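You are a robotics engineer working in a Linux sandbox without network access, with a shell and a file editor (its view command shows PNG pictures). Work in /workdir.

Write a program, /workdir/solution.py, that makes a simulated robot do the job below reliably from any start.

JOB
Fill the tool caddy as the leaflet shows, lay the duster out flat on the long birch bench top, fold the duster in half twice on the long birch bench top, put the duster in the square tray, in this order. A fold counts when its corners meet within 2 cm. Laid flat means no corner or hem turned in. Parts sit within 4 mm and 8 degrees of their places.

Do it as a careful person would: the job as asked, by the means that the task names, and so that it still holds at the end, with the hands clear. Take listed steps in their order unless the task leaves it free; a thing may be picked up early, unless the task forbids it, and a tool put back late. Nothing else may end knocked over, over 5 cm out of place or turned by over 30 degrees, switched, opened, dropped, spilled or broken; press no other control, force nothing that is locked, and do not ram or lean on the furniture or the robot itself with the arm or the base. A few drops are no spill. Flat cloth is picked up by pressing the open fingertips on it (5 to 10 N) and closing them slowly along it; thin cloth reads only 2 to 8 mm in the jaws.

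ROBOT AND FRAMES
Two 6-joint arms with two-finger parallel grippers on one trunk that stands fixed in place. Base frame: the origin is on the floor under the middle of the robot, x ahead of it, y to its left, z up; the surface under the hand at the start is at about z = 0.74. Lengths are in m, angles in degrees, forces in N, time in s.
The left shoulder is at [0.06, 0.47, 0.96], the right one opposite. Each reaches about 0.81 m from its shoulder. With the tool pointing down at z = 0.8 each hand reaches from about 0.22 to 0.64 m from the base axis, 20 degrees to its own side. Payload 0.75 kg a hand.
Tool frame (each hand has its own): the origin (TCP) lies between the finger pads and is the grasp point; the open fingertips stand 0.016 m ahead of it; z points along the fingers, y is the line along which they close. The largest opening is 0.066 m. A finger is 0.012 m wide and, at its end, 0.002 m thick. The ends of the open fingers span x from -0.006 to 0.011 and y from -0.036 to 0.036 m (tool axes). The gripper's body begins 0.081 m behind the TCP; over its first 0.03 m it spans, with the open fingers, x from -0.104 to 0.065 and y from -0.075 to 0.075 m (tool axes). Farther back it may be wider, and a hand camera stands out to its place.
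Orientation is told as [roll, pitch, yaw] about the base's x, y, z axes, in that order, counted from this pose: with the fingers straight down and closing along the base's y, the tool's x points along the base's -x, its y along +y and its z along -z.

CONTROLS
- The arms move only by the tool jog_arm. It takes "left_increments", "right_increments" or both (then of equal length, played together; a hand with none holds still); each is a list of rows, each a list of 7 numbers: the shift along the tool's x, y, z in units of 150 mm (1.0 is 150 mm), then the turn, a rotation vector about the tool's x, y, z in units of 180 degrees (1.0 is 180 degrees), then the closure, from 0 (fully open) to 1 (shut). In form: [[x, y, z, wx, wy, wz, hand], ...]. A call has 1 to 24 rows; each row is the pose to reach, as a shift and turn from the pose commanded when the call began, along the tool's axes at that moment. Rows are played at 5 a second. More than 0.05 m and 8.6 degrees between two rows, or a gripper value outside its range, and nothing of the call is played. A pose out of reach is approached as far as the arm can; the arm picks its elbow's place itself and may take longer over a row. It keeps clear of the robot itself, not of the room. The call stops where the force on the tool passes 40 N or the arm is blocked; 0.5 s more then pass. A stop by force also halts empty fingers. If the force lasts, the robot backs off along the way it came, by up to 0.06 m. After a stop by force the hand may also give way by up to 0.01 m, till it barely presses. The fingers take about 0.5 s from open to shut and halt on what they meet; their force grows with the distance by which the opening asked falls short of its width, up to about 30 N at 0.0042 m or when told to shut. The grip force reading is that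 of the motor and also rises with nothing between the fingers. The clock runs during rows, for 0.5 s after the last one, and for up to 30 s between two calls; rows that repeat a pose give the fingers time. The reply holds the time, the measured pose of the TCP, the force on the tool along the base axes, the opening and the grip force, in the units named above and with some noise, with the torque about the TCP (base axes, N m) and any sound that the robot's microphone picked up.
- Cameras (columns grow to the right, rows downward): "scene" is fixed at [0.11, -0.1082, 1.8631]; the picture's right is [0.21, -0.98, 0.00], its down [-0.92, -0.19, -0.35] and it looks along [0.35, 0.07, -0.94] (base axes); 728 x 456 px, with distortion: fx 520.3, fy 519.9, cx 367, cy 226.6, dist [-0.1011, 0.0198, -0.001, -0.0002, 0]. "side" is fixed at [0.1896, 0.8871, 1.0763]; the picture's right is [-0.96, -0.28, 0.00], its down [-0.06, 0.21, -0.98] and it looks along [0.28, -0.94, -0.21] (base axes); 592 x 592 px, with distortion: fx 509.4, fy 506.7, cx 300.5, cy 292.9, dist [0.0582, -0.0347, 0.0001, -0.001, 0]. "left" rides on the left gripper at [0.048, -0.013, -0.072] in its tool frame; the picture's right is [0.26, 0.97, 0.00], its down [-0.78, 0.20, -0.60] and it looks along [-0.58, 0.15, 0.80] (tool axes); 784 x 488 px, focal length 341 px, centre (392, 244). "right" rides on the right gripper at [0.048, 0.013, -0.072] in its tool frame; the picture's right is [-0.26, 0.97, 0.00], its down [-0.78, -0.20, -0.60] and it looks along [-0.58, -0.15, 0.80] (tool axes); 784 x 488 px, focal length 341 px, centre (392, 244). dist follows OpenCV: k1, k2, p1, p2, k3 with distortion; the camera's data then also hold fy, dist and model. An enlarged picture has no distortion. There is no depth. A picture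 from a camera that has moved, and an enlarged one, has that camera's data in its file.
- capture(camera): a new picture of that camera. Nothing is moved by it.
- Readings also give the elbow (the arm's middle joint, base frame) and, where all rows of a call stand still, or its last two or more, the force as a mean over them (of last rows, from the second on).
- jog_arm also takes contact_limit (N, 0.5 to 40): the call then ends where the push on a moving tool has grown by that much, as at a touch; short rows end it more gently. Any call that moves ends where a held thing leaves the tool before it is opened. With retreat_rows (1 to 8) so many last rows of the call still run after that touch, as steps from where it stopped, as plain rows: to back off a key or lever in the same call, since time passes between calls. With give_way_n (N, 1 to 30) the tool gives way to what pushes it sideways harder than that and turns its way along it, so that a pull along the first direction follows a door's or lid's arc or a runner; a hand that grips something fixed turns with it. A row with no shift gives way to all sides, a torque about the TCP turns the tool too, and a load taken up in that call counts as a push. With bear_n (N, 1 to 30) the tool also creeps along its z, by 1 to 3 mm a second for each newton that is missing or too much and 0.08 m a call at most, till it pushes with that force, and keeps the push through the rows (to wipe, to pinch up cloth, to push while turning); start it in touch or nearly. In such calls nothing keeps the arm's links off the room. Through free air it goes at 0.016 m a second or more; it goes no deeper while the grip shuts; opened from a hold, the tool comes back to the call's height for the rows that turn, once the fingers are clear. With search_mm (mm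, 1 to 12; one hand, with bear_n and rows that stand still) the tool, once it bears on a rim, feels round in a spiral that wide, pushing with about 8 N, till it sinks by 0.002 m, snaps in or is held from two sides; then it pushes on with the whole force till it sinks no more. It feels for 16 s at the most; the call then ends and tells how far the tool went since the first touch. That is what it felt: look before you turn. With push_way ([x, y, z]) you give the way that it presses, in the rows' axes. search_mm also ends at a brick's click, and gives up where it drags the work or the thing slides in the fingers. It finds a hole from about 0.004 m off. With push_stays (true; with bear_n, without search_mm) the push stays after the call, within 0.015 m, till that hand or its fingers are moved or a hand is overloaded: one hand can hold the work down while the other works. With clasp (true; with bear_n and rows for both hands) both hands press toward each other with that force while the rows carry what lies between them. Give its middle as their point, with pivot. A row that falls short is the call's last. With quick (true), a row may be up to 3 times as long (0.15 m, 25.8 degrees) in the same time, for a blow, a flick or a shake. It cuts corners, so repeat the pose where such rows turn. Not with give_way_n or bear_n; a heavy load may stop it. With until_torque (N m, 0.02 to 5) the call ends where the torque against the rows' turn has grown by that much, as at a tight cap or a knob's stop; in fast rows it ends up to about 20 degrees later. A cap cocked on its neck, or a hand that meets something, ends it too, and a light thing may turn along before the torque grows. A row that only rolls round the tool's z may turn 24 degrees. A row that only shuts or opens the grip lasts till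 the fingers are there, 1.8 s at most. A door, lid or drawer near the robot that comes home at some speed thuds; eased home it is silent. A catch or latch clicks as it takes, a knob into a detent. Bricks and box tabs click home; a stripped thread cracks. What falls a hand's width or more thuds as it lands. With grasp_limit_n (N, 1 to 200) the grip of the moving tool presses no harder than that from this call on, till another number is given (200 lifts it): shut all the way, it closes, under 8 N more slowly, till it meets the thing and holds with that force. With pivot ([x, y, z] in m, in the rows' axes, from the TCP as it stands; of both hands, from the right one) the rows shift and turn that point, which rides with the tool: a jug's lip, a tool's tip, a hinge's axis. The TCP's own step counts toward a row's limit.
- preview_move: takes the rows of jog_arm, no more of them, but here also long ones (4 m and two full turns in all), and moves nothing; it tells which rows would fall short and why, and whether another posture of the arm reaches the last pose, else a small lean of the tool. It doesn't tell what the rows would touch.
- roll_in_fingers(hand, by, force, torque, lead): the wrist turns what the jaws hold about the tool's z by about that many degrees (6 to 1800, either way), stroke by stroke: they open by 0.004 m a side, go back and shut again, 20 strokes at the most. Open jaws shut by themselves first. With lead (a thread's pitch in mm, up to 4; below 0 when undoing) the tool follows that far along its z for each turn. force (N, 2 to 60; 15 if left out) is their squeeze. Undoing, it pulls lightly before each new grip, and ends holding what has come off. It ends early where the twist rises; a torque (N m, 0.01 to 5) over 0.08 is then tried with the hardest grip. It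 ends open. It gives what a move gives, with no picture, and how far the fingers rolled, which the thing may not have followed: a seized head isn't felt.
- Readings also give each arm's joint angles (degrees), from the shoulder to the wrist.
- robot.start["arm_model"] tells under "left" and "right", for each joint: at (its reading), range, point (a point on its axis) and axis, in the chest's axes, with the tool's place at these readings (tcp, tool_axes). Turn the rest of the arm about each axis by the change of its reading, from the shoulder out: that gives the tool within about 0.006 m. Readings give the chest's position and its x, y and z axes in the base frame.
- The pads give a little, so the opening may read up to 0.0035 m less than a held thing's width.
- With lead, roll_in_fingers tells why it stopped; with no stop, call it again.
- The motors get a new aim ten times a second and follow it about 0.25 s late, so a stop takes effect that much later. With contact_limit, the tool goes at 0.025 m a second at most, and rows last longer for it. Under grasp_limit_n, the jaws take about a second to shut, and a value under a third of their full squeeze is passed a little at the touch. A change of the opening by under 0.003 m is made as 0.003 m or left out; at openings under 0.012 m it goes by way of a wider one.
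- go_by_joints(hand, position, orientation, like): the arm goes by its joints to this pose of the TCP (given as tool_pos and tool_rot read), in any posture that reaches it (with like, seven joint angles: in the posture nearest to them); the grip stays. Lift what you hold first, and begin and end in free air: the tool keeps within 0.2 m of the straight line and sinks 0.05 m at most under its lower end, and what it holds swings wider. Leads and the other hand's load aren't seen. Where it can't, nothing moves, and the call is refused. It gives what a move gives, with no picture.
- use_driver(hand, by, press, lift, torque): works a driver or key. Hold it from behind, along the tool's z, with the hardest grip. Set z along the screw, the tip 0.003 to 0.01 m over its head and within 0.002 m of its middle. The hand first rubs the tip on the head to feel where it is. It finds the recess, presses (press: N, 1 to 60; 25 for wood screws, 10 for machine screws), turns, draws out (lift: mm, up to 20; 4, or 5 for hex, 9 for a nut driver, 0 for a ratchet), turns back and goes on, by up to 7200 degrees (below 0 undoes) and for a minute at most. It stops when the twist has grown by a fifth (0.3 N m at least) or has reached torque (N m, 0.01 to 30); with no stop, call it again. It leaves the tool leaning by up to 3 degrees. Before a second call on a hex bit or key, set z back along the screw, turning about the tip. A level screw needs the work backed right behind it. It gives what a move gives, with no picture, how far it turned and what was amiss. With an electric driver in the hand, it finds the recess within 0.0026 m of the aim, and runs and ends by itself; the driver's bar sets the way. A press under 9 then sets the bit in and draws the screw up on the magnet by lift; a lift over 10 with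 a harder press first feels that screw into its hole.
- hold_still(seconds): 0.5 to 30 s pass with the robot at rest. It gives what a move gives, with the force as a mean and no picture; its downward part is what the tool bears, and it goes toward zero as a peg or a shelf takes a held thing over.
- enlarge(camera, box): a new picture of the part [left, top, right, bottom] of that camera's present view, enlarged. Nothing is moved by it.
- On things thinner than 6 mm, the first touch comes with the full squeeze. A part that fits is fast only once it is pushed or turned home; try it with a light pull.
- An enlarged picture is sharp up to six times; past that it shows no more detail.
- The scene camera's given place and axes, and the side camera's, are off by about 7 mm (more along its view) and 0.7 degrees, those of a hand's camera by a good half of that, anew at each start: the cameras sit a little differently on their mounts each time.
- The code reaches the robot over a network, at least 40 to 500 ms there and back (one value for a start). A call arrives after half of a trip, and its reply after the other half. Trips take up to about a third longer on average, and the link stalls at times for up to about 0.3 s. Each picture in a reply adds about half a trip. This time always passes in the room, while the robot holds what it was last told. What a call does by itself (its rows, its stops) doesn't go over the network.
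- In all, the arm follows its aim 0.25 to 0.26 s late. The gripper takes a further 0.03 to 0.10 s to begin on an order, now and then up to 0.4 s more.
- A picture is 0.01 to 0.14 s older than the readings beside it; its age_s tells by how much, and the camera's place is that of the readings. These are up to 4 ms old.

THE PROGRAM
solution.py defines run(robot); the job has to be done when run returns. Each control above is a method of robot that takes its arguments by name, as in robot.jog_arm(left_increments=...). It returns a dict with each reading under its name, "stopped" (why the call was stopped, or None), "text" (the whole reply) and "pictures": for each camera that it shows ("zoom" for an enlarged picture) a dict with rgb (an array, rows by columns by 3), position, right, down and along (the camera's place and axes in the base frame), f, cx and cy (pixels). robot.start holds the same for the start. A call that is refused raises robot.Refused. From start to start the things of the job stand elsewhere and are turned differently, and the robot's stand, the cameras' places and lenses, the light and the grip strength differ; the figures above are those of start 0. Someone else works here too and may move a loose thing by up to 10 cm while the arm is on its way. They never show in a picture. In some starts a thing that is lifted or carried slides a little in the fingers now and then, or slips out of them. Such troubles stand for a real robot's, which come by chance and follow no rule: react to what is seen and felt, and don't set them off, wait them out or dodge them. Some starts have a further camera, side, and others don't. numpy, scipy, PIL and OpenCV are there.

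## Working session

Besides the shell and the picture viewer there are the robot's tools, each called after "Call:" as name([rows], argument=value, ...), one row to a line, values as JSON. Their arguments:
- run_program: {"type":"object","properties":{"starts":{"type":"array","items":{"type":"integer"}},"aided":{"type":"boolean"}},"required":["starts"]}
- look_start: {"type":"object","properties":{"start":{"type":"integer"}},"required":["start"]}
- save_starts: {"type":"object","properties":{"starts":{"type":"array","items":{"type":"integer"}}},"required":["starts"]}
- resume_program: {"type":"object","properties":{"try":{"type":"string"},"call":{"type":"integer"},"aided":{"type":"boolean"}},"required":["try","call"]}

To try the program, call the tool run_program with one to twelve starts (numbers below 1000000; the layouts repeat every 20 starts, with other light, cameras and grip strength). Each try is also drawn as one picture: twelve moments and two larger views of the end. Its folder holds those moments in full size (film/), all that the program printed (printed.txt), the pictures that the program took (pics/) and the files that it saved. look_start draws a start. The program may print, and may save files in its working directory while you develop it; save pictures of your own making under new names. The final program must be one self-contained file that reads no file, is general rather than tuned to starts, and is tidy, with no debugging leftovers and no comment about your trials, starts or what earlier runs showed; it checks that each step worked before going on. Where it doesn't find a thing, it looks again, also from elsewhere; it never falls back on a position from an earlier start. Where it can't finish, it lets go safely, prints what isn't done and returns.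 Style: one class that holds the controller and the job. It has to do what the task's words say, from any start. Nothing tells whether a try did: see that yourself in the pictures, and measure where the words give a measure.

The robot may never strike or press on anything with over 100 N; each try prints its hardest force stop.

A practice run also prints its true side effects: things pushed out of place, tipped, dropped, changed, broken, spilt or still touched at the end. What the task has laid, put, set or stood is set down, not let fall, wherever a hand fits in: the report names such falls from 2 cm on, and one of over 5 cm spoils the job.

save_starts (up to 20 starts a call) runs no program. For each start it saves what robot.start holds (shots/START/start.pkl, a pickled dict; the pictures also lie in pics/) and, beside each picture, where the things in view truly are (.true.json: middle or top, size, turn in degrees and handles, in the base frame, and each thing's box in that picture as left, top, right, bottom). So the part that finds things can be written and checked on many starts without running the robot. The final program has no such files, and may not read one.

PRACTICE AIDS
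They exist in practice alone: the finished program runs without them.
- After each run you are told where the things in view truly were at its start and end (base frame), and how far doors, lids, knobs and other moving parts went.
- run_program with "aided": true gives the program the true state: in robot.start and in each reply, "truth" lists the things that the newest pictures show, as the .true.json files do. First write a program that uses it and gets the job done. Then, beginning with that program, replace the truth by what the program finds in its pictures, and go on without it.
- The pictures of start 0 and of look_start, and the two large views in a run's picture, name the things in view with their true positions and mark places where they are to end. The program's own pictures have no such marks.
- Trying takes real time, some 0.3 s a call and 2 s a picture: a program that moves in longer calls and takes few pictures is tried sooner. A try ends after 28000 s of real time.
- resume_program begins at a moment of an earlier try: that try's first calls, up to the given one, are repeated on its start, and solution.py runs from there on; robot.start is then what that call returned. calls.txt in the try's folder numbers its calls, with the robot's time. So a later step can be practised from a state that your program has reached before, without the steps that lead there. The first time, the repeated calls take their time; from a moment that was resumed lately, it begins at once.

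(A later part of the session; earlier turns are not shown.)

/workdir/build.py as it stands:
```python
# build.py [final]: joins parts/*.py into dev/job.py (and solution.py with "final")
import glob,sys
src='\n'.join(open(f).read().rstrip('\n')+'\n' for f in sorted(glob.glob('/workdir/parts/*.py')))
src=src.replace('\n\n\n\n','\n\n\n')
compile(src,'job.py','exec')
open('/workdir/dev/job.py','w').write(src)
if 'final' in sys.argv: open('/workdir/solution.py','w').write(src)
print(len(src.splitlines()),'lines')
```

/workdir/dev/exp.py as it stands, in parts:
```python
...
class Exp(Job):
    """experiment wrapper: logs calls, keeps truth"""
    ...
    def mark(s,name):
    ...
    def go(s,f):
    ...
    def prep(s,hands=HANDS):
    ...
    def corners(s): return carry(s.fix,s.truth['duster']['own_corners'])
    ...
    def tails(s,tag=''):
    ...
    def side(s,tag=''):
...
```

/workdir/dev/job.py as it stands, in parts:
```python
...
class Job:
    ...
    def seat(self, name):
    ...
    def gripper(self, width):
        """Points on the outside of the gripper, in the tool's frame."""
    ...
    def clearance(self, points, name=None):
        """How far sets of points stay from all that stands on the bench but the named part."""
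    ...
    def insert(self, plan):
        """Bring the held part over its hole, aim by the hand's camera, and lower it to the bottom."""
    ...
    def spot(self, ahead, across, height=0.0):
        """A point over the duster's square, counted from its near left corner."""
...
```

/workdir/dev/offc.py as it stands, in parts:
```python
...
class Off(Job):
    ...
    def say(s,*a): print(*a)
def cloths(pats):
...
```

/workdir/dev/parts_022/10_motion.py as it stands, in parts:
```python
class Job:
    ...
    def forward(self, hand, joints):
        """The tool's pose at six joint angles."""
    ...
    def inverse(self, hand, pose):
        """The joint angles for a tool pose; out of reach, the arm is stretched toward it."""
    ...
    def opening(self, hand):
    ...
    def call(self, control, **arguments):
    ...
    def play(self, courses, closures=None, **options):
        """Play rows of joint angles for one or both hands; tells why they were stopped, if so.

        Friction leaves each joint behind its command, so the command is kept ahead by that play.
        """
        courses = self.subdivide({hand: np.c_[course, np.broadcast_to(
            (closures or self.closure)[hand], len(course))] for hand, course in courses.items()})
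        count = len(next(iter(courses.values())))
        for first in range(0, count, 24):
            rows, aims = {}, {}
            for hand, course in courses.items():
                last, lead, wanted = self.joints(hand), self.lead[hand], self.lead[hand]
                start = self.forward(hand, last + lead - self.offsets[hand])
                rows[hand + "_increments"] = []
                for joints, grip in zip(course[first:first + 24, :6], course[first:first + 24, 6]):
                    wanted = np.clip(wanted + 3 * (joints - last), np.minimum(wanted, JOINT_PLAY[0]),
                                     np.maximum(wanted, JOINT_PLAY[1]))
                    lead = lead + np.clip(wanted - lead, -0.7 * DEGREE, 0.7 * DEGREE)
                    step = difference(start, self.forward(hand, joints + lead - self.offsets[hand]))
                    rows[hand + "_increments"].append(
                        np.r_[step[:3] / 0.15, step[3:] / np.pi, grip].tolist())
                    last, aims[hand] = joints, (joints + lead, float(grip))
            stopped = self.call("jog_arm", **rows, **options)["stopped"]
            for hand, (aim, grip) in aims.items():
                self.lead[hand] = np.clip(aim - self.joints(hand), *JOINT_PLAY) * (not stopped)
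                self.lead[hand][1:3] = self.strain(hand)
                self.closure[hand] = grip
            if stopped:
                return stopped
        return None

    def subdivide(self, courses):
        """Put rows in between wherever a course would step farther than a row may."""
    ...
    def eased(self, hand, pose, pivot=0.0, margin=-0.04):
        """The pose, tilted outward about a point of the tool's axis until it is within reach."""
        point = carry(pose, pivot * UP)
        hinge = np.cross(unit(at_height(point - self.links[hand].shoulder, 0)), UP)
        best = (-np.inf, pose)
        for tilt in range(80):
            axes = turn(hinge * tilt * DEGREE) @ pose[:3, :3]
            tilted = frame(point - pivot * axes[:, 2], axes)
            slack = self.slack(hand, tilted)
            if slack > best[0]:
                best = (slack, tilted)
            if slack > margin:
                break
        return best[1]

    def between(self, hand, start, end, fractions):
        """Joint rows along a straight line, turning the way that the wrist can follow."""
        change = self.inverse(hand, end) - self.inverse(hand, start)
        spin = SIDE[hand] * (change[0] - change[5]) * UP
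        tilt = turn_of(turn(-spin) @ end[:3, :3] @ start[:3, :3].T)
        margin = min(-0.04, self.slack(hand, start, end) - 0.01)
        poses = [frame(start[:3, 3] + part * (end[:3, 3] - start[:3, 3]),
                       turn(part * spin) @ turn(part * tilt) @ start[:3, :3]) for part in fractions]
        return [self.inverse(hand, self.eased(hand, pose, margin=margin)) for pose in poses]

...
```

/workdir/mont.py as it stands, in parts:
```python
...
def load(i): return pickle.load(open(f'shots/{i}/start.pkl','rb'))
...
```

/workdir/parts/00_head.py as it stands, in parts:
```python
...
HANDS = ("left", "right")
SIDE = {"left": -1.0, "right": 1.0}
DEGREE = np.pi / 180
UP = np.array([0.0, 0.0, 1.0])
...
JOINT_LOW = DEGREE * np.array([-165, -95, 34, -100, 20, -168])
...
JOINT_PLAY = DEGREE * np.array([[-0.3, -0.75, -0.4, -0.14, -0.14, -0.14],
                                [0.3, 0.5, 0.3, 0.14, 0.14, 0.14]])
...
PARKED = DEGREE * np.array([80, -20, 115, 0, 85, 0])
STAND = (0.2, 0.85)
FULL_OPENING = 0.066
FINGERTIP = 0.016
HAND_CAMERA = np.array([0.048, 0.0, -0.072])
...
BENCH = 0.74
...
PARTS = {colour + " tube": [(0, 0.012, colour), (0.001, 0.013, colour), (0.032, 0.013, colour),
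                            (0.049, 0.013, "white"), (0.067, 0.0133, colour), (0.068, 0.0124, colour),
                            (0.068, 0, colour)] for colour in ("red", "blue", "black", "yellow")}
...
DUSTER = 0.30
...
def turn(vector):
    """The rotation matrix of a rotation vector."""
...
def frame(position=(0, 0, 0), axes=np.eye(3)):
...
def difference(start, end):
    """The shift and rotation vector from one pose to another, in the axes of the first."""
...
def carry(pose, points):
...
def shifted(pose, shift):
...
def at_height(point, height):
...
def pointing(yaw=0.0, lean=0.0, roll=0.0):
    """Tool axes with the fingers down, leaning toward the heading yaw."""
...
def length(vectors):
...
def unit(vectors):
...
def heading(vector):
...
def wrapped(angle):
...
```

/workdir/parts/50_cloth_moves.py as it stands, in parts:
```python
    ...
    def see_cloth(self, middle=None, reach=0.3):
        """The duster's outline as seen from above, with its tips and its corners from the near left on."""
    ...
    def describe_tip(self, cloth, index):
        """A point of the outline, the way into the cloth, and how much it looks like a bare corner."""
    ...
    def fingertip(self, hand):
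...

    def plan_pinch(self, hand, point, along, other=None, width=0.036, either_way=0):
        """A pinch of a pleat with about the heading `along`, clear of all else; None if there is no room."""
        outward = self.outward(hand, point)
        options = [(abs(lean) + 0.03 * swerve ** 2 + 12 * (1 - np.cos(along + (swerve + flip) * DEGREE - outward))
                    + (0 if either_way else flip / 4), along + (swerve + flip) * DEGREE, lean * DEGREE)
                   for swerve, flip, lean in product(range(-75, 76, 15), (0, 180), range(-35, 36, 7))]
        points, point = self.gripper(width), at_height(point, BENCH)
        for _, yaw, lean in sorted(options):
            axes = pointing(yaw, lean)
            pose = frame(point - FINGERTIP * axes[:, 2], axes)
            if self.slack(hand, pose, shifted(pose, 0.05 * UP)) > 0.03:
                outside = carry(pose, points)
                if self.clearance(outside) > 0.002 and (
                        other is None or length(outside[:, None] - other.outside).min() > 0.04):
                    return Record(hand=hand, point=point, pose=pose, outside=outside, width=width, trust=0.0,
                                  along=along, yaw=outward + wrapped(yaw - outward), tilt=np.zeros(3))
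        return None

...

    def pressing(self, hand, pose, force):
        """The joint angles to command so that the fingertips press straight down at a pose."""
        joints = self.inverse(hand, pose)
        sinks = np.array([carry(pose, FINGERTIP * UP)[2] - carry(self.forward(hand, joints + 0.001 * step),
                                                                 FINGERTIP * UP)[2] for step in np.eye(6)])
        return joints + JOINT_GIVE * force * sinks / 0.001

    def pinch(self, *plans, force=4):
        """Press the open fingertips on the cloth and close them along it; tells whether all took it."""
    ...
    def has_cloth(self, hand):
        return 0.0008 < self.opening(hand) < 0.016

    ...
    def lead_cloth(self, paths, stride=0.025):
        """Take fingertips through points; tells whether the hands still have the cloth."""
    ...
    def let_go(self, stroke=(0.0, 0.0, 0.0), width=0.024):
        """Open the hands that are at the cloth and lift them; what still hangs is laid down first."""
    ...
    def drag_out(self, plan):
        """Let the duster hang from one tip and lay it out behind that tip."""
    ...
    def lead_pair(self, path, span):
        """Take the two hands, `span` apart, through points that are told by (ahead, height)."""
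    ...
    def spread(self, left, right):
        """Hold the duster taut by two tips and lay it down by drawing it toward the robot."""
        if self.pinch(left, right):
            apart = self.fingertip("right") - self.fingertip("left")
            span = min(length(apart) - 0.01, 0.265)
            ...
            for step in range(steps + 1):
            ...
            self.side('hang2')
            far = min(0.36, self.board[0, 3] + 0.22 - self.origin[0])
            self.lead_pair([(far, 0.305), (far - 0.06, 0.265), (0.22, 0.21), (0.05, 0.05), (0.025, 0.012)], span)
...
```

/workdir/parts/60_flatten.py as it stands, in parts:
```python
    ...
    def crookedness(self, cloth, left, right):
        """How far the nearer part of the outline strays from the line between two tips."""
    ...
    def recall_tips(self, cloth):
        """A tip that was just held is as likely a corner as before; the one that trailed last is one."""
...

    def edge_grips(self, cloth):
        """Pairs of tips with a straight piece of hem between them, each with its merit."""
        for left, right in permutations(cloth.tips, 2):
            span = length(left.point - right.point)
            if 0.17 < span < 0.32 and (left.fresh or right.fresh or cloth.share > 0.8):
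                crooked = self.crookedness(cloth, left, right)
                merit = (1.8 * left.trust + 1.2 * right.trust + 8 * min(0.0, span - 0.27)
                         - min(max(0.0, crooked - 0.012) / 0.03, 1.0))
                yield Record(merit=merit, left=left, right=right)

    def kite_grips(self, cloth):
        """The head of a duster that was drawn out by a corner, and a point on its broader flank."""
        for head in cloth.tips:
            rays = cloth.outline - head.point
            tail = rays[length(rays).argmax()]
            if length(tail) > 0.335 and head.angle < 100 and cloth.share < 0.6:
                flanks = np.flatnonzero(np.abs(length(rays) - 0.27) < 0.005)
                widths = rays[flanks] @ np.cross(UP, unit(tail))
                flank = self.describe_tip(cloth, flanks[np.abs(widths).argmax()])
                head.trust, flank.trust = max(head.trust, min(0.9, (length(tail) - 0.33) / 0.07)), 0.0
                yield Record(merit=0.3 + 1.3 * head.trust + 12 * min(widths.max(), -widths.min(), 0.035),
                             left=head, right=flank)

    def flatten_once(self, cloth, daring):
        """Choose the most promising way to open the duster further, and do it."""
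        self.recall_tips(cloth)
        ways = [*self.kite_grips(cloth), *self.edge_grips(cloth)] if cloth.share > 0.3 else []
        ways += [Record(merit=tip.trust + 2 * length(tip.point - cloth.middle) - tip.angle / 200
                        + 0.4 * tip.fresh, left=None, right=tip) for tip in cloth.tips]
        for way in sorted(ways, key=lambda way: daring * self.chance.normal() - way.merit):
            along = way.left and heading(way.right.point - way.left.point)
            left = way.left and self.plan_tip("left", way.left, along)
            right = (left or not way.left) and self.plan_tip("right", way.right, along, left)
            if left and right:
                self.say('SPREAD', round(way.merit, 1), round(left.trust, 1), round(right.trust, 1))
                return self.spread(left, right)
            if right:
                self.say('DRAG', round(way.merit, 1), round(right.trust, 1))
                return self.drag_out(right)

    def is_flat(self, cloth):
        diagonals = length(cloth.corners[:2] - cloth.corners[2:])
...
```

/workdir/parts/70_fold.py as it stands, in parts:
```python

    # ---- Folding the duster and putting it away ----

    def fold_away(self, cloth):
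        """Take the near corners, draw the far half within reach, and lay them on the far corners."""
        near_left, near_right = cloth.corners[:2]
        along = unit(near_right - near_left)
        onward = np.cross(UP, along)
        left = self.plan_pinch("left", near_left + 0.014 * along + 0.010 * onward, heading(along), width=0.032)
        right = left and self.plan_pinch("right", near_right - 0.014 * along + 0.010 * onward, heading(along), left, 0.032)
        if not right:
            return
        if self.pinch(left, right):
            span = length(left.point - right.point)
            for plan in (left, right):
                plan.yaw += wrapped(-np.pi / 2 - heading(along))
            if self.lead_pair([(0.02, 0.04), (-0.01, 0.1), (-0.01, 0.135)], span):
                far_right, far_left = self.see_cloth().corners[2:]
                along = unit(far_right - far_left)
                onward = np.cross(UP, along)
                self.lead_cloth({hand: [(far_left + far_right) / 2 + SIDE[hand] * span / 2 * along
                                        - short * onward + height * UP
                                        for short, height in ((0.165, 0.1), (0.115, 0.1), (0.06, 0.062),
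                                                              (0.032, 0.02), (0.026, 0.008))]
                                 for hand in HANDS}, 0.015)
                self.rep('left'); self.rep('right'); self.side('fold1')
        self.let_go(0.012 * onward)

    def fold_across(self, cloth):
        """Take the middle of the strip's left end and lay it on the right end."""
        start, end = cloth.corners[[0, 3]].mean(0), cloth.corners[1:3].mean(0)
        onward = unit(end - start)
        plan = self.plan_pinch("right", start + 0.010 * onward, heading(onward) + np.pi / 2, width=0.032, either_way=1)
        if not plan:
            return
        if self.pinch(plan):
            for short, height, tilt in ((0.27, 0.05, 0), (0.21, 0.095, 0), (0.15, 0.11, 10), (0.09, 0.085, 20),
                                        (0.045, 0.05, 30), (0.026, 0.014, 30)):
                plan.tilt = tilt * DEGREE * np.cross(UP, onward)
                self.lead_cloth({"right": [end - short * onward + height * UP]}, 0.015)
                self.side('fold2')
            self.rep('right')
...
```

```bash
cd /workdir && cp -r parts dev/parts_025 && python - <<'EOF'
import re
p='parts/10_motion.py'; s=open(p).read()
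old=s[s.index('        courses = self.subdivide({hand: np.c_[course'):s.index('            stopped = self.call("jog_arm", **rows')]
new='''        courses = {hand: np.c_[course, np.broadcast_to((closures or self.closure)[hand], len(course))]
                   for hand, course in courses.items()}
        while all(map(len, courses.values())):
            rows, aims = {}, {}
            for hand, course in self.subdivide(courses).items():
                last, lead, wanted = self.joints(hand), self.lead[hand], self.lead[hand]
                start = self.forward(hand, last + lead - self.offsets[hand])
                rows[hand + "_increments"], courses[hand] = [], course[24:]
                for joints, grip in zip(course[:24, :6], course[:24, 6]):
                    wanted = np.clip(wanted + 3 * (joints - last), np.minimum(wanted, JOINT_PLAY[0]),
                                     np.maximum(wanted, JOINT_PLAY[1]))
                    lead = lead + np.clip(wanted - lead, -0.7 * DEGREE, 0.7 * DEGREE)
                    step = difference(start, self.forward(hand, joints + lead - self.offsets[hand]))
                    rows[hand + "_increments"].append(
                        np.r_[step[:3] / 0.15, step[3:] / np.pi, grip].tolist())
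                    last, aims[hand] = joints, (joints + lead, float(grip))
'''
s=s.replace(old,new)
old=s[s.index('        """The pose, tilted outward'):s.index('    def between')]
new='''        """The pose, tilted outward about a point of the tool's axis until it is within reach."""
        point = carry(pose, pivot * UP)
        outward = unit(at_height(point - self.links[hand].shoulder, 0))
        best = (-np.inf, pose)
        for tilt in range(80):
            axes = turn(np.cross(outward, UP) * tilt * DEGREE) @ pose[:3, :3]
            tilted = frame(point - pivot * axes[:, 2], axes)
            slack = self.slack(hand, tilted)
            if slack > best[0]:
                best = (slack, tilted)
            if slack > margin:
                break
        if self.inverse(hand, best[1])[2] < JOINT_LOW[2] - 0.08:
            return self.eased(hand, shifted(pose, -0.01 * outward), pivot, margin)
        return best[1]

'''
s=s.replace(old,new)
open(p,'w').write(s)

p='parts/50_cloth_moves.py'; s=open(p).read()
old=s[s.index('    def plan_pinch'):s.index('    def pressing')]
new='''    def plan_pinch(self, hand, grip, along, other=None, either_way=False):
        """A pinch of a pleat with about the heading `along`, clear of all else; None if there is no room."""
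        outward, point = self.outward(hand, grip.point), at_height(grip.point, BENCH)
        options = [(abs(lean) + 0.03 * swerve ** 2 + 12 * (1 - np.cos(along + (swerve + flip) * DEGREE - outward))
                    + (0 if either_way else flip / 4), along + (swerve + flip) * DEGREE, lean * DEGREE)
                   for swerve, flip, lean in product(range(-grip.leeway, grip.leeway + 1, 15), (0, 180),
                                                     range(-35, 36, 7))]
        points = self.gripper(grip.width)
        for _, yaw, lean in sorted(options):
            axes = pointing(yaw, lean)
            pose = frame(point - FINGERTIP * axes[:, 2], axes)
            if self.slack(hand, pose, shifted(pose, 0.05 * UP)) > 0.03:
                outside = carry(pose, points)
                if self.clearance(outside) > 0.002 and (
                        other is None or length(outside[:, None] - other.outside).min() > 0.04):
                    return Record(hand=hand, point=point, pose=pose, outside=outside, width=grip.width,
                                  trust=grip.trust, along=along, yaw=outward + wrapped(yaw - outward),
                                  tilt=np.zeros(3))
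        return None

    def plan_pair(self, left, right):
        """Pinches for both hands with their pleats in line; None if there is no room."""
        along = heading(right.point - left.point)
        first = self.plan_pinch("left", left, along)
        second = first and self.plan_pinch("right", right, along, first)
        return second and (first, second)

    def tip_grip(self, tip):
        """A deep grip just inside a tip."""
        depth = min(0.0125 / np.sin(tip.angle * DEGREE / 2 + 0.01), 0.024) + 0.005 * min(self.misses, 2)
        return Record(point=tip.point + depth * tip.inward, width=0.036, leeway=75, trust=tip.trust)

    def hem_grip(self, cloth, corner, toward, trust=0.0):
        """A shallow grip of the hem that runs from a corner toward a point; it stands upright in the jaws."""
        along = unit(toward - corner)
        inward = unit(np.cross(UP, along) * (np.cross(UP, along) @ (cloth.middle - corner)))
        point = cloth.outline[length(cloth.outline - corner - 0.014 * along + 0.006 * inward).argmin()]
        return Record(point=point + (0.003 + 0.004 * min(self.misses, 2)) * inward, width=0.028, leeway=30,
                      trust=trust)

'''
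s=s.replace(old,new)
s=s.replace('return 0.0008 < self.opening(hand) < 0.016','return 0.0005 < self.opening(hand) < 0.016')
old=s[s.index("            far = min(0.36, self.board"):]
new='''            shoulder = self.links["left"].shoulder - self.origin
            far = min(0.36, self.board[0, 3] + 0.22 - self.origin[0],
                      shoulder[0] + np.sqrt(REACH ** 2 - (shoulder[1] + (DUSTER - span) / 2) ** 2))
            self.lead_pair([(far - 0.01, 0.35), (far, 0.3), (far - 0.05, 0.25), (0.21, 0.195), (0.05, 0.05),
                            (0.02, 0.01)], span)
        self.let_go()

    def draw_near(self, plans, goal):
        """Lift the near hem until the far one has slid to `goal` ahead; gives the duster as it is seen then."""
        if not self.pinch(*plans):
            return None
        apart = plans[1].point - plans[0].point
        for plan in plans:
            plan.yaw += wrapped(-np.pi / 2 - heading(apart))
        height, path = np.clip((0.26 - goal) / 0.7, 0.03, 0.14), [(0.01, 0.03)]
        for _ in range(4):
            if not self.lead_pair(path + [(-0.01, height)], min(length(apart), 0.268)):
                return None
            cloth = self.see_cloth()
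            spare = cloth.corners[3, 0] - self.origin[0] - goal
            if spare < 0.008:
                break
            height, path = min(height + spare, 0.19), []
        return cloth
'''
s=s.replace(old,new)
open(p,'w').write(s)

p='parts/00_head.py'; s=open(p).read()
s=s.replace('STAND = (0.2, 0.85)\n','STAND = (0.2, 0.85)\nREACH = 0.768\n')
open(p,'w').write(s)

p='parts/60_flatten.py'; s=open(p).read()
old=s[s.index('    def edge_grips'):s.index('    def is_flat')]
new='''    def edge_grips(self, cloth):
        """Pairs of tips with a straight piece of hem between them, each with its merit."""
        for left, right in permutations(cloth.tips, 2):
            span = length(left.point - right.point)
            if 0.17 < span < 0.32 and (left.fresh or right.fresh):
                crooked = self.crookedness(cloth, left, right)
                merit = (1.6 * left.trust + 1.2 * right.trust + 8 * min(0.0, span - 0.27)
                         + 0.6 * (left.fresh and right.fresh and span > 0.26)
                         - min(max(0.0, crooked - 0.012) / 0.03, 1.0))
                yield Record(merit=merit, grips=[self.hem_grip(cloth, tip.point, other.point, tip.trust)
                                                 for tip, other in ((left, right), (right, left))])

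    def kite_grips(self, cloth):
        """The head of a duster that was drawn out by a corner, and a point on its broader flank."""
        for head in cloth.tips:
            rays = cloth.outline - head.point
            tail = rays[length(rays).argmax()]
            if length(tail) > 0.335 and head.angle < 100 and cloth.share < 0.6:
                flanks = np.flatnonzero(np.abs(length(rays) - 0.27) < 0.005)
                widths = rays[flanks] @ np.cross(UP, unit(tail))
                flank = self.describe_tip(cloth, flanks[np.abs(widths).argmax()])
                head.trust, flank.trust = max(head.trust, min(0.9, (length(tail) - 0.33) / 0.07)), 0.0
                yield Record(merit=0.3 + 1.3 * head.trust + 12 * min(widths.max(), -widths.min(), 0.035),
                             grips=[self.tip_grip(head), self.tip_grip(flank)])

    def within_reach(self, grips):
        """How far ahead the far ones of two grips may lie for the hands to take them; None if never."""
        for ahead in np.arange(0.26, 0.15, -0.02):
            nearer = [Record(**{**vars(grip), "point": np.minimum(grip.point, (self.origin[0] + ahead, 1, 1))})
                      for grip in grips]
            if self.plan_pair(*nearer):
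                return ahead
        return None

    def near_grips(self, cloth):
        trusts = [max((tip.trust for tip in cloth.tips if length(tip.point - corner) < 0.03), default=0.0)
                  for corner in cloth.corners]
        return self.plan_pair(*(self.hem_grip(cloth, cloth.corners[own], cloth.corners[1 - own], trusts[own])
                                for own in (0, 1)))

    def fetch(self, plans, goal):
        """Bring the far hem within reach by the near one."""
        if self.draw_near(plans, goal):
            span = length(self.fingertip("left") - self.fingertip("right"))
            self.lead_pair([(max(0.0, 0.22 - goal), 0.015)], span)
        self.let_go()

    def flatten_once(self, cloth, daring):
        """Choose the most promising way to open the duster further, and do it."""
        self.recall_tips(cloth)
        ways = [*self.kite_grips(cloth), *self.edge_grips(cloth)] if cloth.share > 0.3 else []
        ways += [Record(merit=tip.trust + 2 * length(tip.point - cloth.middle) - tip.angle / 200
                        + 0.4 * tip.fresh, grips=[self.tip_grip(tip)], along=heading(tip.inward))
                 for tip in cloth.tips]
        near = cloth.share > 0.5 and self.near_grips(cloth)
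        for way in sorted(ways, key=lambda way: daring * self.chance.normal() - way.merit):
            if len(way.grips) == 1:
                plan = self.plan_pinch("right", way.grips[0], way.along, either_way=True)
                if plan:
                    self.say('DRAG', round(way.merit, 1), round(plan.trust, 1))
                    return self.drag_out(plan)
            elif plans := self.plan_pair(*way.grips):
                self.say('SPREAD', round(way.merit, 1), *[round(plan.trust, 1) for plan in plans])
                return self.spread(*plans)
            elif near and (goal := self.within_reach(way.grips)):
                self.say('FETCH', round(way.merit, 1), round(goal, 2))
                return self.fetch(near, goal - 0.01)

'''
s=s.replace(old,new)
open(p,'w').write(s)

open('parts/70_fold.py','w').write('''
    # ---- Folding the duster and putting it away ----

    def fold_away(self, cloth):
        """Take the near corners, draw the far half within reach, and lay them on the far corners."""
        plans = self.near_grips(cloth)
        goal = self.within_reach([self.hem_grip(cloth, *cloth.corners[pair]) for pair in ([3, 2], [2, 3])])
        cloth = plans and self.draw_near(plans, min(goal or 0.16, 0.19))
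        if cloth:
            span = length(plans[0].point - plans[1].point)
            far_right, far_left = cloth.corners[2:]
            along = unit(far_right - far_left)
            onward = np.cross(UP, along)
            self.lead_cloth({hand: [(far_left + far_right) / 2 + SIDE[hand] * span / 2 * along
                                    - short * onward + height * UP
                                    for short, height in ((0.165, 0.11), (0.115, 0.1), (0.06, 0.062),
                                                          (0.023, 0.02), (0.017, 0.009))]
                             for hand in HANDS}, 0.015)
            self.tails('fold1')
        self.let_go()

    def fold_across(self, cloth):
        """Take the middle of the strip's left end and lay it on the right end."""
        start, end = cloth.corners[[0, 3]].mean(0), cloth.corners[1:3].mean(0)
        onward = unit(end - start)
        grip = Record(point=start + 0.006 * onward, width=0.03, leeway=15, trust=0.0)
        plan = self.plan_pinch("right", grip, heading(onward) + np.pi / 2, either_way=True)
        if not plan:
            return
        if self.pinch(plan):
            for short, height, tilt in ((0.27, 0.05, 0), (0.21, 0.095, 0), (0.15, 0.11, 10), (0.09, 0.085, 20),
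                                        (0.045, 0.05, 30), (0.02, 0.014, 30)):
                plan.tilt = tilt * DEGREE * np.cross(UP, onward)
                self.lead_cloth({"right": [end - short * onward + height * UP]}, 0.015)
                self.side('fold2')
            self.rep('right')
        self.let_go()

    def put_away(self, cloth):
        """Take the folded duster by its open end and draw it into the tray."""
        start, end = cloth.corners[[0, 3]].mean(0), cloth.corners[1:3].mean(0)
        onward = unit(end - start)
        grip = Record(point=end - 0.016 * onward, width=0.04, leeway=15, trust=0.0)
        plan = self.plan_pinch("right", grip, heading(onward) + np.pi / 2, either_way=True)
        if not plan:
            return
        if self.pinch(plan):
            way = turn(((heading(self.tray[:, 0]) + np.pi / 4) % (np.pi / 2) - np.pi / 4) * UP) @ [0, -1, 0]
            self.lead_cloth({"right": [plan.point - 0.04 * onward + 0.07 * UP, plan.point - 0.05 * onward + 0.17 * UP]}, 0.02)
            self.side('carry')
            plan.yaw += wrapped(heading(way) - heading(onward))
            self.lead_cloth({"right": [at_height(self.tray[:3, 3] + ahead * way, BENCH + height) for ahead, height in (
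                (-0.1, 0.17), (-0.07, 0.125), (0.0, 0.08), (0.045, 0.02))]}, 0.02)
            self.side('tray')
        self.let_go()
''')
EOF
python build.py && cat > t1.py <<'EOF'
import sys; sys.path.insert(0,'/workdir/dev')
from offc import *
import pickle
for s,c in cloths(sys.argv[1:]):
    run=c.tag.split('.'); 
    k=[f for f in glob.glob(f'/workdir/runs/{run[0]}_start{run[1]}/it*.pkl') if pickle.load(open(f,'rb'))[0]==int(run[2])]
    if not k or c.share<.5: continue
    s.released=pickle.load(open(k[0],'rb'))[1]['released']; s.misses=0; s.parts={n:s.seat(n) for n in PARTS}
    def sp(l,r): print('  ',[(int(length(c.true-p.point).argmin()),round(length(c.true-p.point).min()*1000),round(np.degrees(wrapped(p.yaw-p.along)))) for p in (l,r)],end=' ')
    s.spread=sp; s.drag_out=s.fetch=lambda *a:None; s.say=lambda *a:print(c.tag,round(c.share,2),*a,end='; '); t0=time.time(); s.flatten_once(c,0); print(s.is_flat(c),round(time.time()-t0,1))
EOF
python t1.py '025_*'
```

```text
1421 lines
025.0.97 0.84 FETCH 2.4 0.16; False 1.2
025.0.114 0.85 FETCH 3.1 0.2; False 0.1
025.0.129 0.84 FETCH 3.1 0.22; False 0.1
025.0.144 0.84 FETCH 3.1 0.2; False 0.1
025.13.96 0.75 SPREAD 1.4 1.0 0.1;    [(0, 29, 0), (1, 51, 0)] False 0.0
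025.13.111 0.66 DRAG 1.3 1.0; False 0.0
025.13.132 0.79 DRAG 1.2 1.0; False 0.1
025.13.163 0.6 SPREAD 2.0 1.0 0.0;    [(0, 28, 0), (1, 35, 0)] False 0.0
025.14.86 0.54 SPREAD 3.1 0.9 0.9;    [(3, 17, 30), (0, 32, 15)] False 0.2
025.14.104 0.78 FETCH 2.1 0.24; False 0.2
025.14.120 0.77 SPREAD 2.1 0.4 0.7;    [(2, 18, 15), (1, 14, 0)] False 0.1
025.14.138 0.9 FETCH 2.0 0.24; False 0.2
025.14.153 0.74 SPREAD 1.5 0.0 0.8;    [(2, 20, 15), (1, 5, 0)] False 0.1
025.19.67 0.68 DRAG 1.3 1.0; False 0.4
025.19.100 0.65 SPREAD 2.6 1.0 1.0;    [(0, 13, 0), (1, 15, 0)] False 0.1
025.19.120 0.79 FETCH 3.1 0.2; False 0.2
025.19.155 0.63 SPREAD 2.0 0.9 0.7;    [(3, 8, 0), (0, 4, -15)] False 0.1
025.4.71 0.79 FETCH 3.2 0.18; False 0.2
025.4.106 0.75 FETCH 2.3 0.18; False 0.1
025.4.128 0.68 DRAG 1.0 0.7; False 2.5
025.4.152 0.59 SPREAD 2.0 1.0 0.0;    [(0, 19, 0), (1, 45, 0)] False 0.0
025.4.168 0.76 FETCH 2.6 0.18; False 0.1
025.7.55 0.55 SPREAD 0.7 0.3 0.2;    [(2, 24, 0), (1, 38, 0)] False 0.9
025.7.72 0.8 SPREAD 3.0 0.8 1.0;    [(3, 15, 30), (0, 16, 0)] False 0.1
025.7.87 0.85 FETCH 2.1 0.2; False 0.5
025.7.103 0.85 DRAG 1.0 0.8; False 0.8
025.7.118 0.84 DRAG 1.2 0.9; False 0.8
025.7.133 0.84 DRAG 1.2 0.9; False 0.9
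025.7.149 0.81 DRAG 1.2 1.0; False 0.9
```

```bash
cd /workdir && python - <<'EOF'
p='parts/60_flatten.py'; s=open(p).read()
old=s[s.index('    def within_reach'):s.index('    def near_grips')]
new='''    def within_reach(self, grips):
        """How far ahead the farther of two grips may lie for the hands to take them; None if nowhere."""
        for ahead in np.arange(0.26, 0.15, -0.02):
            bounds = self.spot(-0.05, DUSTER), self.spot(ahead, 0.01)
            if self.plan_pair(*(Record(**{**vars(grip), "point": np.clip(grip.point, *bounds)}) for grip in grips)):
                return ahead
        return None

'''
s=s.replace(old,new)
old=s[s.index('    def near_grips'):s.index('    def is_flat')]
new='''    def near_grips(self, cloth):
        trusts = [max((tip.trust for tip in cloth.tips if length(tip.point - corner) < 0.03), default=0.0)
                  for corner in cloth.corners]
        return [self.hem_grip(cloth, cloth.corners[own], cloth.corners[1 - own], trusts[own]) for own in (0, 1)]

    def fetch(self, plans, goal):
        """Bring the far hem within reach by the near one."""
        if self.draw_near(plans, goal):
            span = length(self.fingertip("left") - self.fingertip("right"))
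            self.lead_pair([(max(0.0, 0.22 - goal), 0.015)], span)
        self.let_go()

    def flatten_once(self, cloth, daring):
        """Choose the most promising way to open the duster further, and do it."""
        self.recall_tips(cloth)
        ways = [Record(merit=tip.trust + 2 * length(tip.point - cloth.middle) - tip.angle / 200 + 0.4 * tip.fresh,
                       grips=[self.tip_grip(tip)], along=heading(tip.inward)) for tip in cloth.tips]
        if cloth.share > 0.3:
            ways += [*self.kite_grips(cloth), *self.edge_grips(cloth)]
        near = cloth.share > 0.5 and self.plan_pair(*self.near_grips(cloth))
        if near:
            ways.append(Record(merit=4 * cloth.share - 1.7, grips=self.near_grips(cloth)))
        for way in ways:
            way.merit += daring * self.chance.normal()
            way.tried = False
        while ways:
            way = ways.pop(np.argmax([way.merit for way in ways]))
            if len(way.grips) == 1:
                if plan := self.plan_pinch("right", way.grips[0], way.along, either_way=True):
                    self.say('DRAG', round(way.merit, 1), round(plan.trust, 1))
                    return self.drag_out(plan)
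            elif way.tried:
                if goal := self.within_reach(way.grips):
                    self.say('FETCH', round(way.merit, 1), round(goal, 2))
                    return self.fetch(near, goal - 0.01)
            elif plans := self.plan_pair(*way.grips):
                self.say('SPREAD', round(way.merit, 1), *[round(plan.trust, 1) for plan in plans])
                return self.spread(*plans)
            elif near:
                ways.append(Record(merit=way.merit - 0.3, grips=way.grips, tried=True))

'''
s=s.replace(old,new)
open(p,'w').write(s)
p='parts/70_fold.py'; s=open(p).read()
s=s.replace("plans = self.near_grips(cloth)","plans = self.plan_pair(*self.near_grips(cloth))")
open(p,'w').write(s)
EOF
python build.py && python t1.py '025_*' | cut -c1-90 && cat > solution.py <<'EOF'
import sys; sys.path.insert(0,'/workdir/dev')
from exp import *
def main(s):
    s.prep(); s.parts={n:s.seat(n) for n in PARTS}
    for i in range(10):
        c=s.see_cloth(); s.mark(f'it{i}')
        if s.is_flat(c): break
        if i==9: return
        s.flatten_once(c,0.1)
    s.sides=True
    s.say('FOLDA'); s.fold_away(c); c=s.see_cloth(); s.mark('f1')
    s.say('FOLDB'); s.fold_across(c); c=s.see_cloth(); s.mark('f2')
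    s.say('PUT'); s.put_away(c); c=s.see_cloth(s.tray[:3,3],.2); s.mark('end')
def run(robot): Exp(robot).go(main)
EOF
```

```text
1427 lines
025.0.97 0.84 FETCH 2.1 0.16; False 1.3
025.0.114 0.85 FETCH 2.8 0.2; False 0.1
025.0.129 0.84 FETCH 2.8 0.22; False 0.1
025.0.144 0.84 FETCH 2.8 0.2; False 0.1
025.13.96 0.75 SPREAD 1.4 1.0 0.1;    [(0, 29, 0), (1, 51, 0)] False 0.0
025.13.111 0.66 DRAG 1.3 1.0; False 0.0
025.13.132 0.79 SPREAD 1.5 1.0 0.0;    [(0, 11, 0), (3, 15, 0)] False 0.0
025.13.163 0.6 SPREAD 2.0 1.0 0.0;    [(0, 28, 0), (1, 35, 0)] False 0.0
025.14.86 0.54 SPREAD 3.1 0.9 0.9;    [(3, 17, 30), (0, 32, 15)] False 0.2
025.14.104 0.78 SPREAD 1.9 0.9 0.4;    [(3, 17, 0), (0, 30, 15)] False 0.2
025.14.120 0.77 SPREAD 2.1 0.4 0.7;    [(2, 18, 15), (1, 14, 0)] False 0.1
025.14.138 0.9 SPREAD 1.9 0.4 0.4;    [(2, 22, -30), (1, 20, 30)] False 0.2
025.14.153 0.74 SPREAD 1.5 0.0 0.8;    [(2, 20, 15), (1, 5, 0)] False 0.2
025.19.67 0.68 DRAG 1.3 1.0; False 0.3
025.19.100 0.65 SPREAD 2.6 1.0 1.0;    [(0, 13, 0), (1, 15, 0)] False 0.1
025.19.120 0.79 FETCH 2.8 0.2; False 0.2
025.19.155 0.63 SPREAD 2.0 0.9 0.7;    [(3, 8, 0), (0, 4, -15)] False 0.1
025.4.71 0.79 FETCH 2.9 0.18; False 0.2
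025.4.106 0.75 FETCH 2.0 0.18; False 0.2
025.4.128 0.68 SPREAD 1.0 1.0 0.4;    [(0, 40, -15), (3, 32, 15)] False 0.3
025.4.152 0.59 SPREAD 2.0 1.0 0.0;    [(0, 19, 0), (1, 45, 0)] False 0.0
025.4.168 0.76 FETCH 2.3 0.18; False 0.2
025.7.55 0.55 SPREAD 0.7 0.3 0.2;    [(2, 24, 0), (1, 38, 0)] False 0.9
025.7.72 0.8 SPREAD 3.0 0.8 1.0;    [(3, 15, 30), (0, 16, 0)] False 0.0
025.7.87 0.85 FETCH 1.8 0.26; False 0.4
025.7.103 0.85 SPREAD 1.7 0.4 1.0;    [(3, 25, 0), (0, 18, 0)] False 0.3
025.7.118 0.84 SPREAD 1.7 0.2 1.0;    [(3, 32, 0), (0, 21, 0)] False 0.4
025.7.133 0.84 FETCH 1.8 0.26; False 0.4
025.7.149 0.81 FETCH 1.6 0.26; False 0.4
```

Call:
run_program(starts=[0,1,4,7,11,13,14,19], aided=true)

```text
start 0: the program ran to its end; ended at 461 s after 174 calls; force stops 0; side effects: none; picture: runs/029_start0/film.png
truly, at the start (base frame, m): parts tube middle [0.394, 0.044, 0.783], turned 16.0 degrees; parts tube middle [0.456, 0.061, 0.783], turned 40.0 degrees; parts tube middle [0.456, 0.205, 0.783], turned 17.0 degrees; parts tube middle [0.387, 0.169, 0.783], turned -112.0 degrees; gear oil dropper middle [0.342, 0.16, 0.789], turned -168.0 degrees; round pin punch middle [0.43, 0.13, 0.791], turned -90.0 degrees; duster middle [0.494, -0.188, 0.756], its own corners [[0.578, -0.139, 0.741], [0.59, -0.223, 0.748], [0.405, -0.196, 0.741], [0.432, -0.128, 0.741]], 27% lying open; long birch bench top top [0.67, -0.16, 0.74], turned -90.0 degrees; square tray top [0.413, -0.469, 0.744], turned -93.0 degrees; tool caddy middle [0.535, 0.13, 0.766], turned -90.0 degrees; caddy board middle [0.45, 0.13, 0.744], turned -90.0 degrees
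truly, at the end (base frame, m): parts tube middle [0.394, 0.044, 0.783], turned 16.0 degrees; parts tube middle [0.456, 0.061, 0.783], turned 40.0 degrees; parts tube middle [0.456, 0.205, 0.783], turned 17.0 degrees; parts tube middle [0.387, 0.169, 0.783], turned -112.0 degrees; gear oil dropper middle [0.342, 0.16, 0.789], turned -168.0 degrees; round pin punch middle [0.43, 0.13, 0.791], turned -90.0 degrees; duster middle [0.413, -0.164, 0.741], its own corners [[0.319, -0.017, 0.744], [0.324, -0.306, 0.748], [0.563, -0.309, 0.741], [0.543, -0.023, 0.741]], 88% lying open; long birch bench top top [0.67, -0.16, 0.74], turned -90.0 degrees; square tray top [0.413, -0.469, 0.744], turned -93.0 degrees

start 1: the program ran to its end; ended at 515 s after 180 calls; force stops 0; side effects: none; picture: runs/029_start1/film.png
truly, at the start (base frame, m): parts tube middle [0.434, 0.011, 0.783], turned -151.0 degrees; parts tube middle [0.343, -0.004, 0.783], turned -90.0 degrees; parts tube middle [0.396, 0.151, 0.783], turned -112.0 degrees; parts tube middle [0.347, 0.077, 0.783], turned -90.0 degrees; gear oil dropper middle [0.441, 0.16, 0.789], turned -109.0 degrees; round pin punch middle [0.43, 0.08, 0.791], turned -90.0 degrees; duster middle [0.527, -0.223, 0.756], its own corners [[0.594, -0.164, 0.741], [0.623, -0.238, 0.744], [0.456, -0.223, 0.741], [0.489, -0.136, 0.741]], 26% lying open; long birch bench top top [0.67, -0.21, 0.74], turned -90.0 degrees; square tray top [0.397, -0.528, 0.744], turned -92.0 degrees; caddy board middle [0.45, 0.08, 0.744], turned -90.0 degrees; tool caddy middle [0.535, 0.08, 0.766], turned -90.0 degrees
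truly, at the end (base frame, m): parts tube middle [0.434, 0.011, 0.783], turned -151.0 degrees; parts tube middle [0.343, -0.004, 0.783], turned -90.0 degrees; parts tube middle [0.396, 0.151, 0.783], turned -112.0 degrees; parts tube middle [0.347, 0.077, 0.783], turned -90.0 degrees; gear oil dropper middle [0.441, 0.16, 0.789], turned -109.0 degrees; round pin punch middle [0.43, 0.08, 0.791], turned -90.0 degrees; duster middle [0.349, -0.224, 0.744], its own corners [[0.437, -0.088, 0.741], [0.424, -0.102, 0.745], [0.391, -0.37, 0.744], [0.404, -0.373, 0.741]], 50% lying open; long birch bench top top [0.67, -0.21, 0.74], turned -90.0 degrees; square tray top [0.397, -0.528, 0.744], turned -92.0 degrees

start 4: the program ran to its end; ended at 482 s after 185 calls; force stops 0; side effects: none; picture: runs/029_start4/film.png
truly, at the start (base frame, m): parts tube middle [0.405, 0.023, 0.783], turned -36.0 degrees; parts tube middle [0.351, 0.062, 0.783], turned 54.0 degrees; parts tube middle [0.3, 0.126, 0.783], turned -140.0 degrees; parts tube middle [0.406, 0.171, 0.783], turned -21.0 degrees; gear oil dropper middle [0.312, 0.194, 0.789], turned 117.0 degrees; round pin punch middle [0.38, 0.13, 0.791], turned -90.0 degrees; duster middle [0.465, -0.205, 0.756], its own corners [[0.542, -0.164, 0.741], [0.552, -0.248, 0.743], [0.377, -0.19, 0.741], [0.427, -0.111, 0.741]], 26% lying open; long birch bench top top [0.62, -0.16, 0.74], turned -90.0 degrees; square tray top [0.38, -0.457, 0.744], turned -95.0 degrees; caddy board middle [0.4, 0.13, 0.744], turned -90.0 degrees; tool caddy middle [0.485, 0.13, 0.766], turned -90.0 degrees
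truly, at the end (base frame, m): parts tube middle [0.405, 0.023, 0.783], turned -36.0 degrees; parts tube middle [0.351, 0.062, 0.783], turned 54.0 degrees; parts tube middle [0.3, 0.126, 0.783], turned -140.0 degrees; parts tube middle [0.406, 0.171, 0.783], turned -21.0 degrees; gear oil dropper middle [0.312, 0.194, 0.789], turned 117.0 degrees; round pin punch middle [0.38, 0.13, 0.791], turned -90.0 degrees; duster middle [0.439, -0.18, 0.747], its own corners [[0.275, -0.039, 0.75], [0.485, -0.172, 0.741], [0.596, -0.286, 0.745], [0.483, -0.168, 0.757]], 36% lying open; long birch bench top top [0.62, -0.16, 0.74], turned -90.0 degrees; square tray top [0.38, -0.457, 0.744], turned -95.0 degrees; caddy board middle [0.4, 0.13, 0.744], turned -90.0 degrees

start 7: the program ran to its end; ended at 470 s after 176 calls; force stops 0; side effects: none; picture: runs/029_start7/film.png
truly, at the start (base frame, m): parts tube middle [0.443, 0.181, 0.783], turned -153.0 degrees; parts tube middle [0.352, 0.246, 0.783], turned -158.0 degrees; parts tube middle [0.395, 0.219, 0.783], turned -91.0 degrees; parts tube middle [0.331, 0.319, 0.783], turned -7.0 degrees; gear oil dropper middle [0.426, 0.307, 0.789], turned 170.0 degrees; round pin punch middle [0.43, 0.23, 0.791], turned -90.0 degrees; duster middle [0.395, -0.046, 0.755], its own corners [[0.454, 0.007, 0.741], [0.491, -0.063, 0.749], [0.304, -0.065, 0.741], [0.346, 0.037, 0.741]], 27% lying open; long birch bench top top [0.67, -0.06, 0.74], turned -90.0 degrees; square tray top [0.403, -0.341, 0.744], turned -84.0 degrees; caddy board middle [0.45, 0.23, 0.744], turned -90.0 degrees; tool caddy middle [0.535, 0.23, 0.766], turned -90.0 degrees; square tray middle [0.403, -0.341, 0.752],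 turned -84.0 degrees
truly, at the end (base frame, m): parts tube middle [0.443, 0.181, 0.783], turned -153.0 degrees; parts tube middle [0.352, 0.246, 0.783], turned -158.0 degrees; parts tube middle [0.395, 0.219, 0.783], turned -91.0 degrees; parts tube middle [0.331, 0.319, 0.783], turned -7.0 degrees; gear oil dropper middle [0.426, 0.307, 0.789], turned 170.0 degrees; round pin punch middle [0.43, 0.23, 0.791], turned -90.0 degrees; duster middle [0.348, -0.089, 0.745], its own corners [[0.312, 0.076, 0.741], [0.334, -0.186, 0.741], [0.427, -0.244, 0.795], [0.505, 0.006, 0.741]], 74% lying open; long birch bench top top [0.67, -0.06, 0.74], turned -90.0 degrees; square tray top [0.403, -0.341, 0.744], turned -84.0 degrees; square tray middle [0.403, -0.341, 0.752], turned -84.0 degrees

start 11: the program ran to its end; ended at 453 s after 159 calls; force stops 0; side effects: none; picture: runs/029_start11/film.png
truly, at the start (base frame, m): parts tube middle [0.348, 0.016, 0.783], turned -156.0 degrees; parts tube middle [0.345, -0.04, 0.783], turned -42.0 degrees; parts tube middle [0.412, 0.039, 0.783], turned -115.0 degrees; parts tube middle [0.396, 0.119, 0.783], turned 161.0 degrees; gear oil dropper middle [0.342, 0.121, 0.789], turned -170.0 degrees; round pin punch middle [0.43, 0.08, 0.791], turned -90.0 degrees; duster middle [0.506, -0.161, 0.757], its own corners [[0.592, -0.12, 0.742], [0.601, -0.201, 0.748], [0.452, -0.119, 0.741], [0.499, -0.068, 0.741]], 24% lying open; long birch bench top top [0.67, -0.21, 0.74], turned -90.0 degrees; square tray top [0.42, -0.495, 0.744], turned -81.0 degrees; caddy board middle [0.45, 0.08, 0.744], turned -90.0 degrees; tool caddy middle [0.535, 0.08, 0.766], turned -90.0 degrees
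truly, at the end (base frame, m): parts tube middle [0.348, 0.016, 0.783], turned -156.0 degrees; parts tube middle [0.373, -0.015, 0.762], turned -32.0 degrees; parts tube middle [0.412, 0.039, 0.783], turned -115.0 degrees; parts tube middle [0.396, 0.119, 0.783], turned 161.0 degrees; gear oil dropper middle [0.342, 0.121, 0.789], turned -170.0 degrees; round pin punch middle [0.43, 0.08, 0.791], turned -91.0 degrees; duster middle [0.36, -0.203, 0.743], its own corners [[0.457, -0.336, 0.741], [0.391, -0.325, 0.756], [0.319, -0.074, 0.751], [0.413, -0.045, 0.741]], 48% lying open; long birch bench top top [0.67, -0.21, 0.74], turned -90.0 degrees; square tray top [0.42, -0.495, 0.744], turned -81.0 degrees

start 13: the program ran to its end; ended at 497 s after 169 calls; force stops 0; side effects: none; picture: runs/029_start13/film.png
truly, at the start (base frame, m): parts tube middle [0.44, 0.104, 0.783], turned -70.0 degrees; parts tube middle [0.365, 0.061, 0.783], turned -9.0 degrees; parts tube middle [0.455, 0.221, 0.783], turned 105.0 degrees; parts tube middle [0.365, 0.106, 0.783], turned 90.0 degrees; gear oil dropper middle [0.34, 0.234, 0.789], turned 2.0 degrees; round pin punch middle [0.43, 0.18, 0.791], turned -90.0 degrees; duster middle [0.424, -0.133, 0.758], its own corners [[0.506, -0.075, 0.741], [0.517, -0.162, 0.748], [0.333, -0.16, 0.743], [0.399, -0.049, 0.741]], 27% lying open; long birch bench top top [0.67, -0.11, 0.74], turned -90.0 degrees; square tray top [0.425, -0.406, 0.744], turned -85.0 degrees; caddy board middle [0.45, 0.18, 0.744], turned -90.0 degrees; tool caddy middle [0.535, 0.18, 0.766], turned -90.0 degrees; square tray middle [0.425, -0.406, 0.752], turned -85.0 degrees
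truly, at the end (base frame, m): parts tube middle [0.44, 0.104, 0.783], turned -70.0 degrees; parts tube middle [0.365, 0.061, 0.783], turned -9.0 degrees; parts tube middle [0.455, 0.221, 0.783], turned 105.0 degrees; parts tube middle [0.365, 0.106, 0.783], turned 90.0 degrees; gear oil dropper middle [0.34, 0.234, 0.789], turned 2.0 degrees; round pin punch middle [0.43, 0.18, 0.791], turned -90.0 degrees; duster middle [0.403, -0.09, 0.742], its own corners [[0.313, -0.237, 0.746], [0.529, -0.212, 0.757], [0.538, 0.05, 0.744], [0.279, 0.024, 0.758]], 87% lying open; long birch bench top top [0.67, -0.11, 0.74], turned -90.0 degrees; square tray top [0.425, -0.406, 0.744], turned -85.0 degrees

start 14: the program ran to its end; ended at 473 s after 177 calls; force stops 1, the hardest at 42 N; side effects: none; picture: runs/029_start14/film.png
truly, at the start (base frame, m): parts tube middle [0.368, 0.063, 0.783], turned 85.0 degrees; parts tube middle [0.289, 0.106, 0.783], turned 83.0 degrees; parts tube middle [0.347, 0.23, 0.783], turned 162.0 degrees; parts tube middle [0.283, 0.186, 0.783], turned -70.0 degrees; gear oil dropper middle [0.295, 0.26, 0.789], turned -90.0 degrees; round pin punch middle [0.38, 0.18, 0.791], turned -90.0 degrees; duster middle [0.436, -0.062, 0.757], its own corners [[0.527, -0.024, 0.743], [0.533, -0.096, 0.762], [0.347, -0.064, 0.742], [0.462, 0.015, 0.752]], 26% lying open; long birch bench top top [0.62, -0.11, 0.74], turned -90.0 degrees; square tray top [0.371, -0.391, 0.744], turned -90.0 degrees; caddy board middle [0.4, 0.18, 0.744], turned -90.0 degrees; tool caddy middle [0.485, 0.18, 0.766], turned -90.0 degrees; square tray middle [0.371, -0.391, 0.752], turned -90.0 degrees
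truly, at the end (base frame, m): parts tube middle [0.368, 0.063, 0.783], turned 85.0 degrees; parts tube middle [0.289, 0.106, 0.783], turned 82.0 degrees; parts tube middle [0.347, 0.23, 0.783], turned 161.0 degrees; parts tube middle [0.283, 0.186, 0.783], turned -70.0 degrees; gear oil dropper middle [0.295, 0.26, 0.789], turned -90.0 degrees; round pin punch middle [0.38, 0.18, 0.791], turned -90.0 degrees; duster middle [0.404, -0.104, 0.742], its own corners [[0.292, 0.041, 0.741], [0.279, -0.252, 0.741], [0.549, -0.242, 0.753], [0.524, 0.036, 0.751]], 89% lying open; long birch bench top top [0.62, -0.11, 0.74], turned -90.0 degrees; square tray top [0.371, -0.392, 0.744], turned -90.0 degrees; caddy board middle [0.4, 0.18, 0.744], turned -90.0 degrees; square tray middle [0.371, -0.392, 0.752], turned -90.0 degrees

start 19: the program ran to its end; ended at 544 s after 186 calls; force stops 0; side effects: none; picture: runs/029_start19/film.png
truly, at the start (base frame, m): parts tube middle [0.397, 0.016, 0.783], turned 26.0 degrees; parts tube middle [0.404, 0.069, 0.783], turned -34.0 degrees; parts tube middle [0.395, 0.198, 0.783], turned 137.0 degrees; parts tube middle [0.321, 0.124, 0.783], turned 44.0 degrees; gear oil dropper middle [0.309, 0.176, 0.789], turned -42.0 degrees; round pin punch middle [0.38, 0.13, 0.791], turned -90.0 degrees; duster middle [0.441, -0.182, 0.757], its own corners [[0.494, -0.121, 0.741], [0.535, -0.186, 0.743], [0.351, -0.224, 0.741], [0.398, -0.108, 0.741]], 27% lying open; long birch bench top top [0.62, -0.16, 0.74], turned -90.0 degrees; square tray top [0.373, -0.478, 0.744], turned -92.0 degrees; caddy board middle [0.4, 0.13, 0.744], turned -90.0 degrees; tool caddy middle [0.485, 0.13, 0.766],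 turned -90.0 degrees
truly, at the end (base frame, m): parts tube middle [0.397, 0.016, 0.783], turned 26.0 degrees; parts tube middle [0.404, 0.069, 0.783], turned -34.0 degrees; parts tube middle [0.395, 0.198, 0.783], turned 137.0 degrees; parts tube middle [0.321, 0.124, 0.783], turned 44.0 degrees; gear oil dropper middle [0.309, 0.176, 0.789], turned -42.0 degrees; round pin punch middle [0.38, 0.13, 0.791], turned -90.0 degrees; duster middle [0.358, -0.209, 0.744], its own corners [[0.307, -0.03, 0.764], [0.329, -0.257, 0.749], [0.433, -0.364, 0.767], [0.521, -0.121, 0.741]], 71% lying open; long birch bench top top [0.62, -0.16, 0.74], turned -90.0 degrees; square tray top [0.373, -0.478, 0.744], turned -92.0 degrees; caddy board middle [0.4, 0.13, 0.744], turned -90.0 degrees
```

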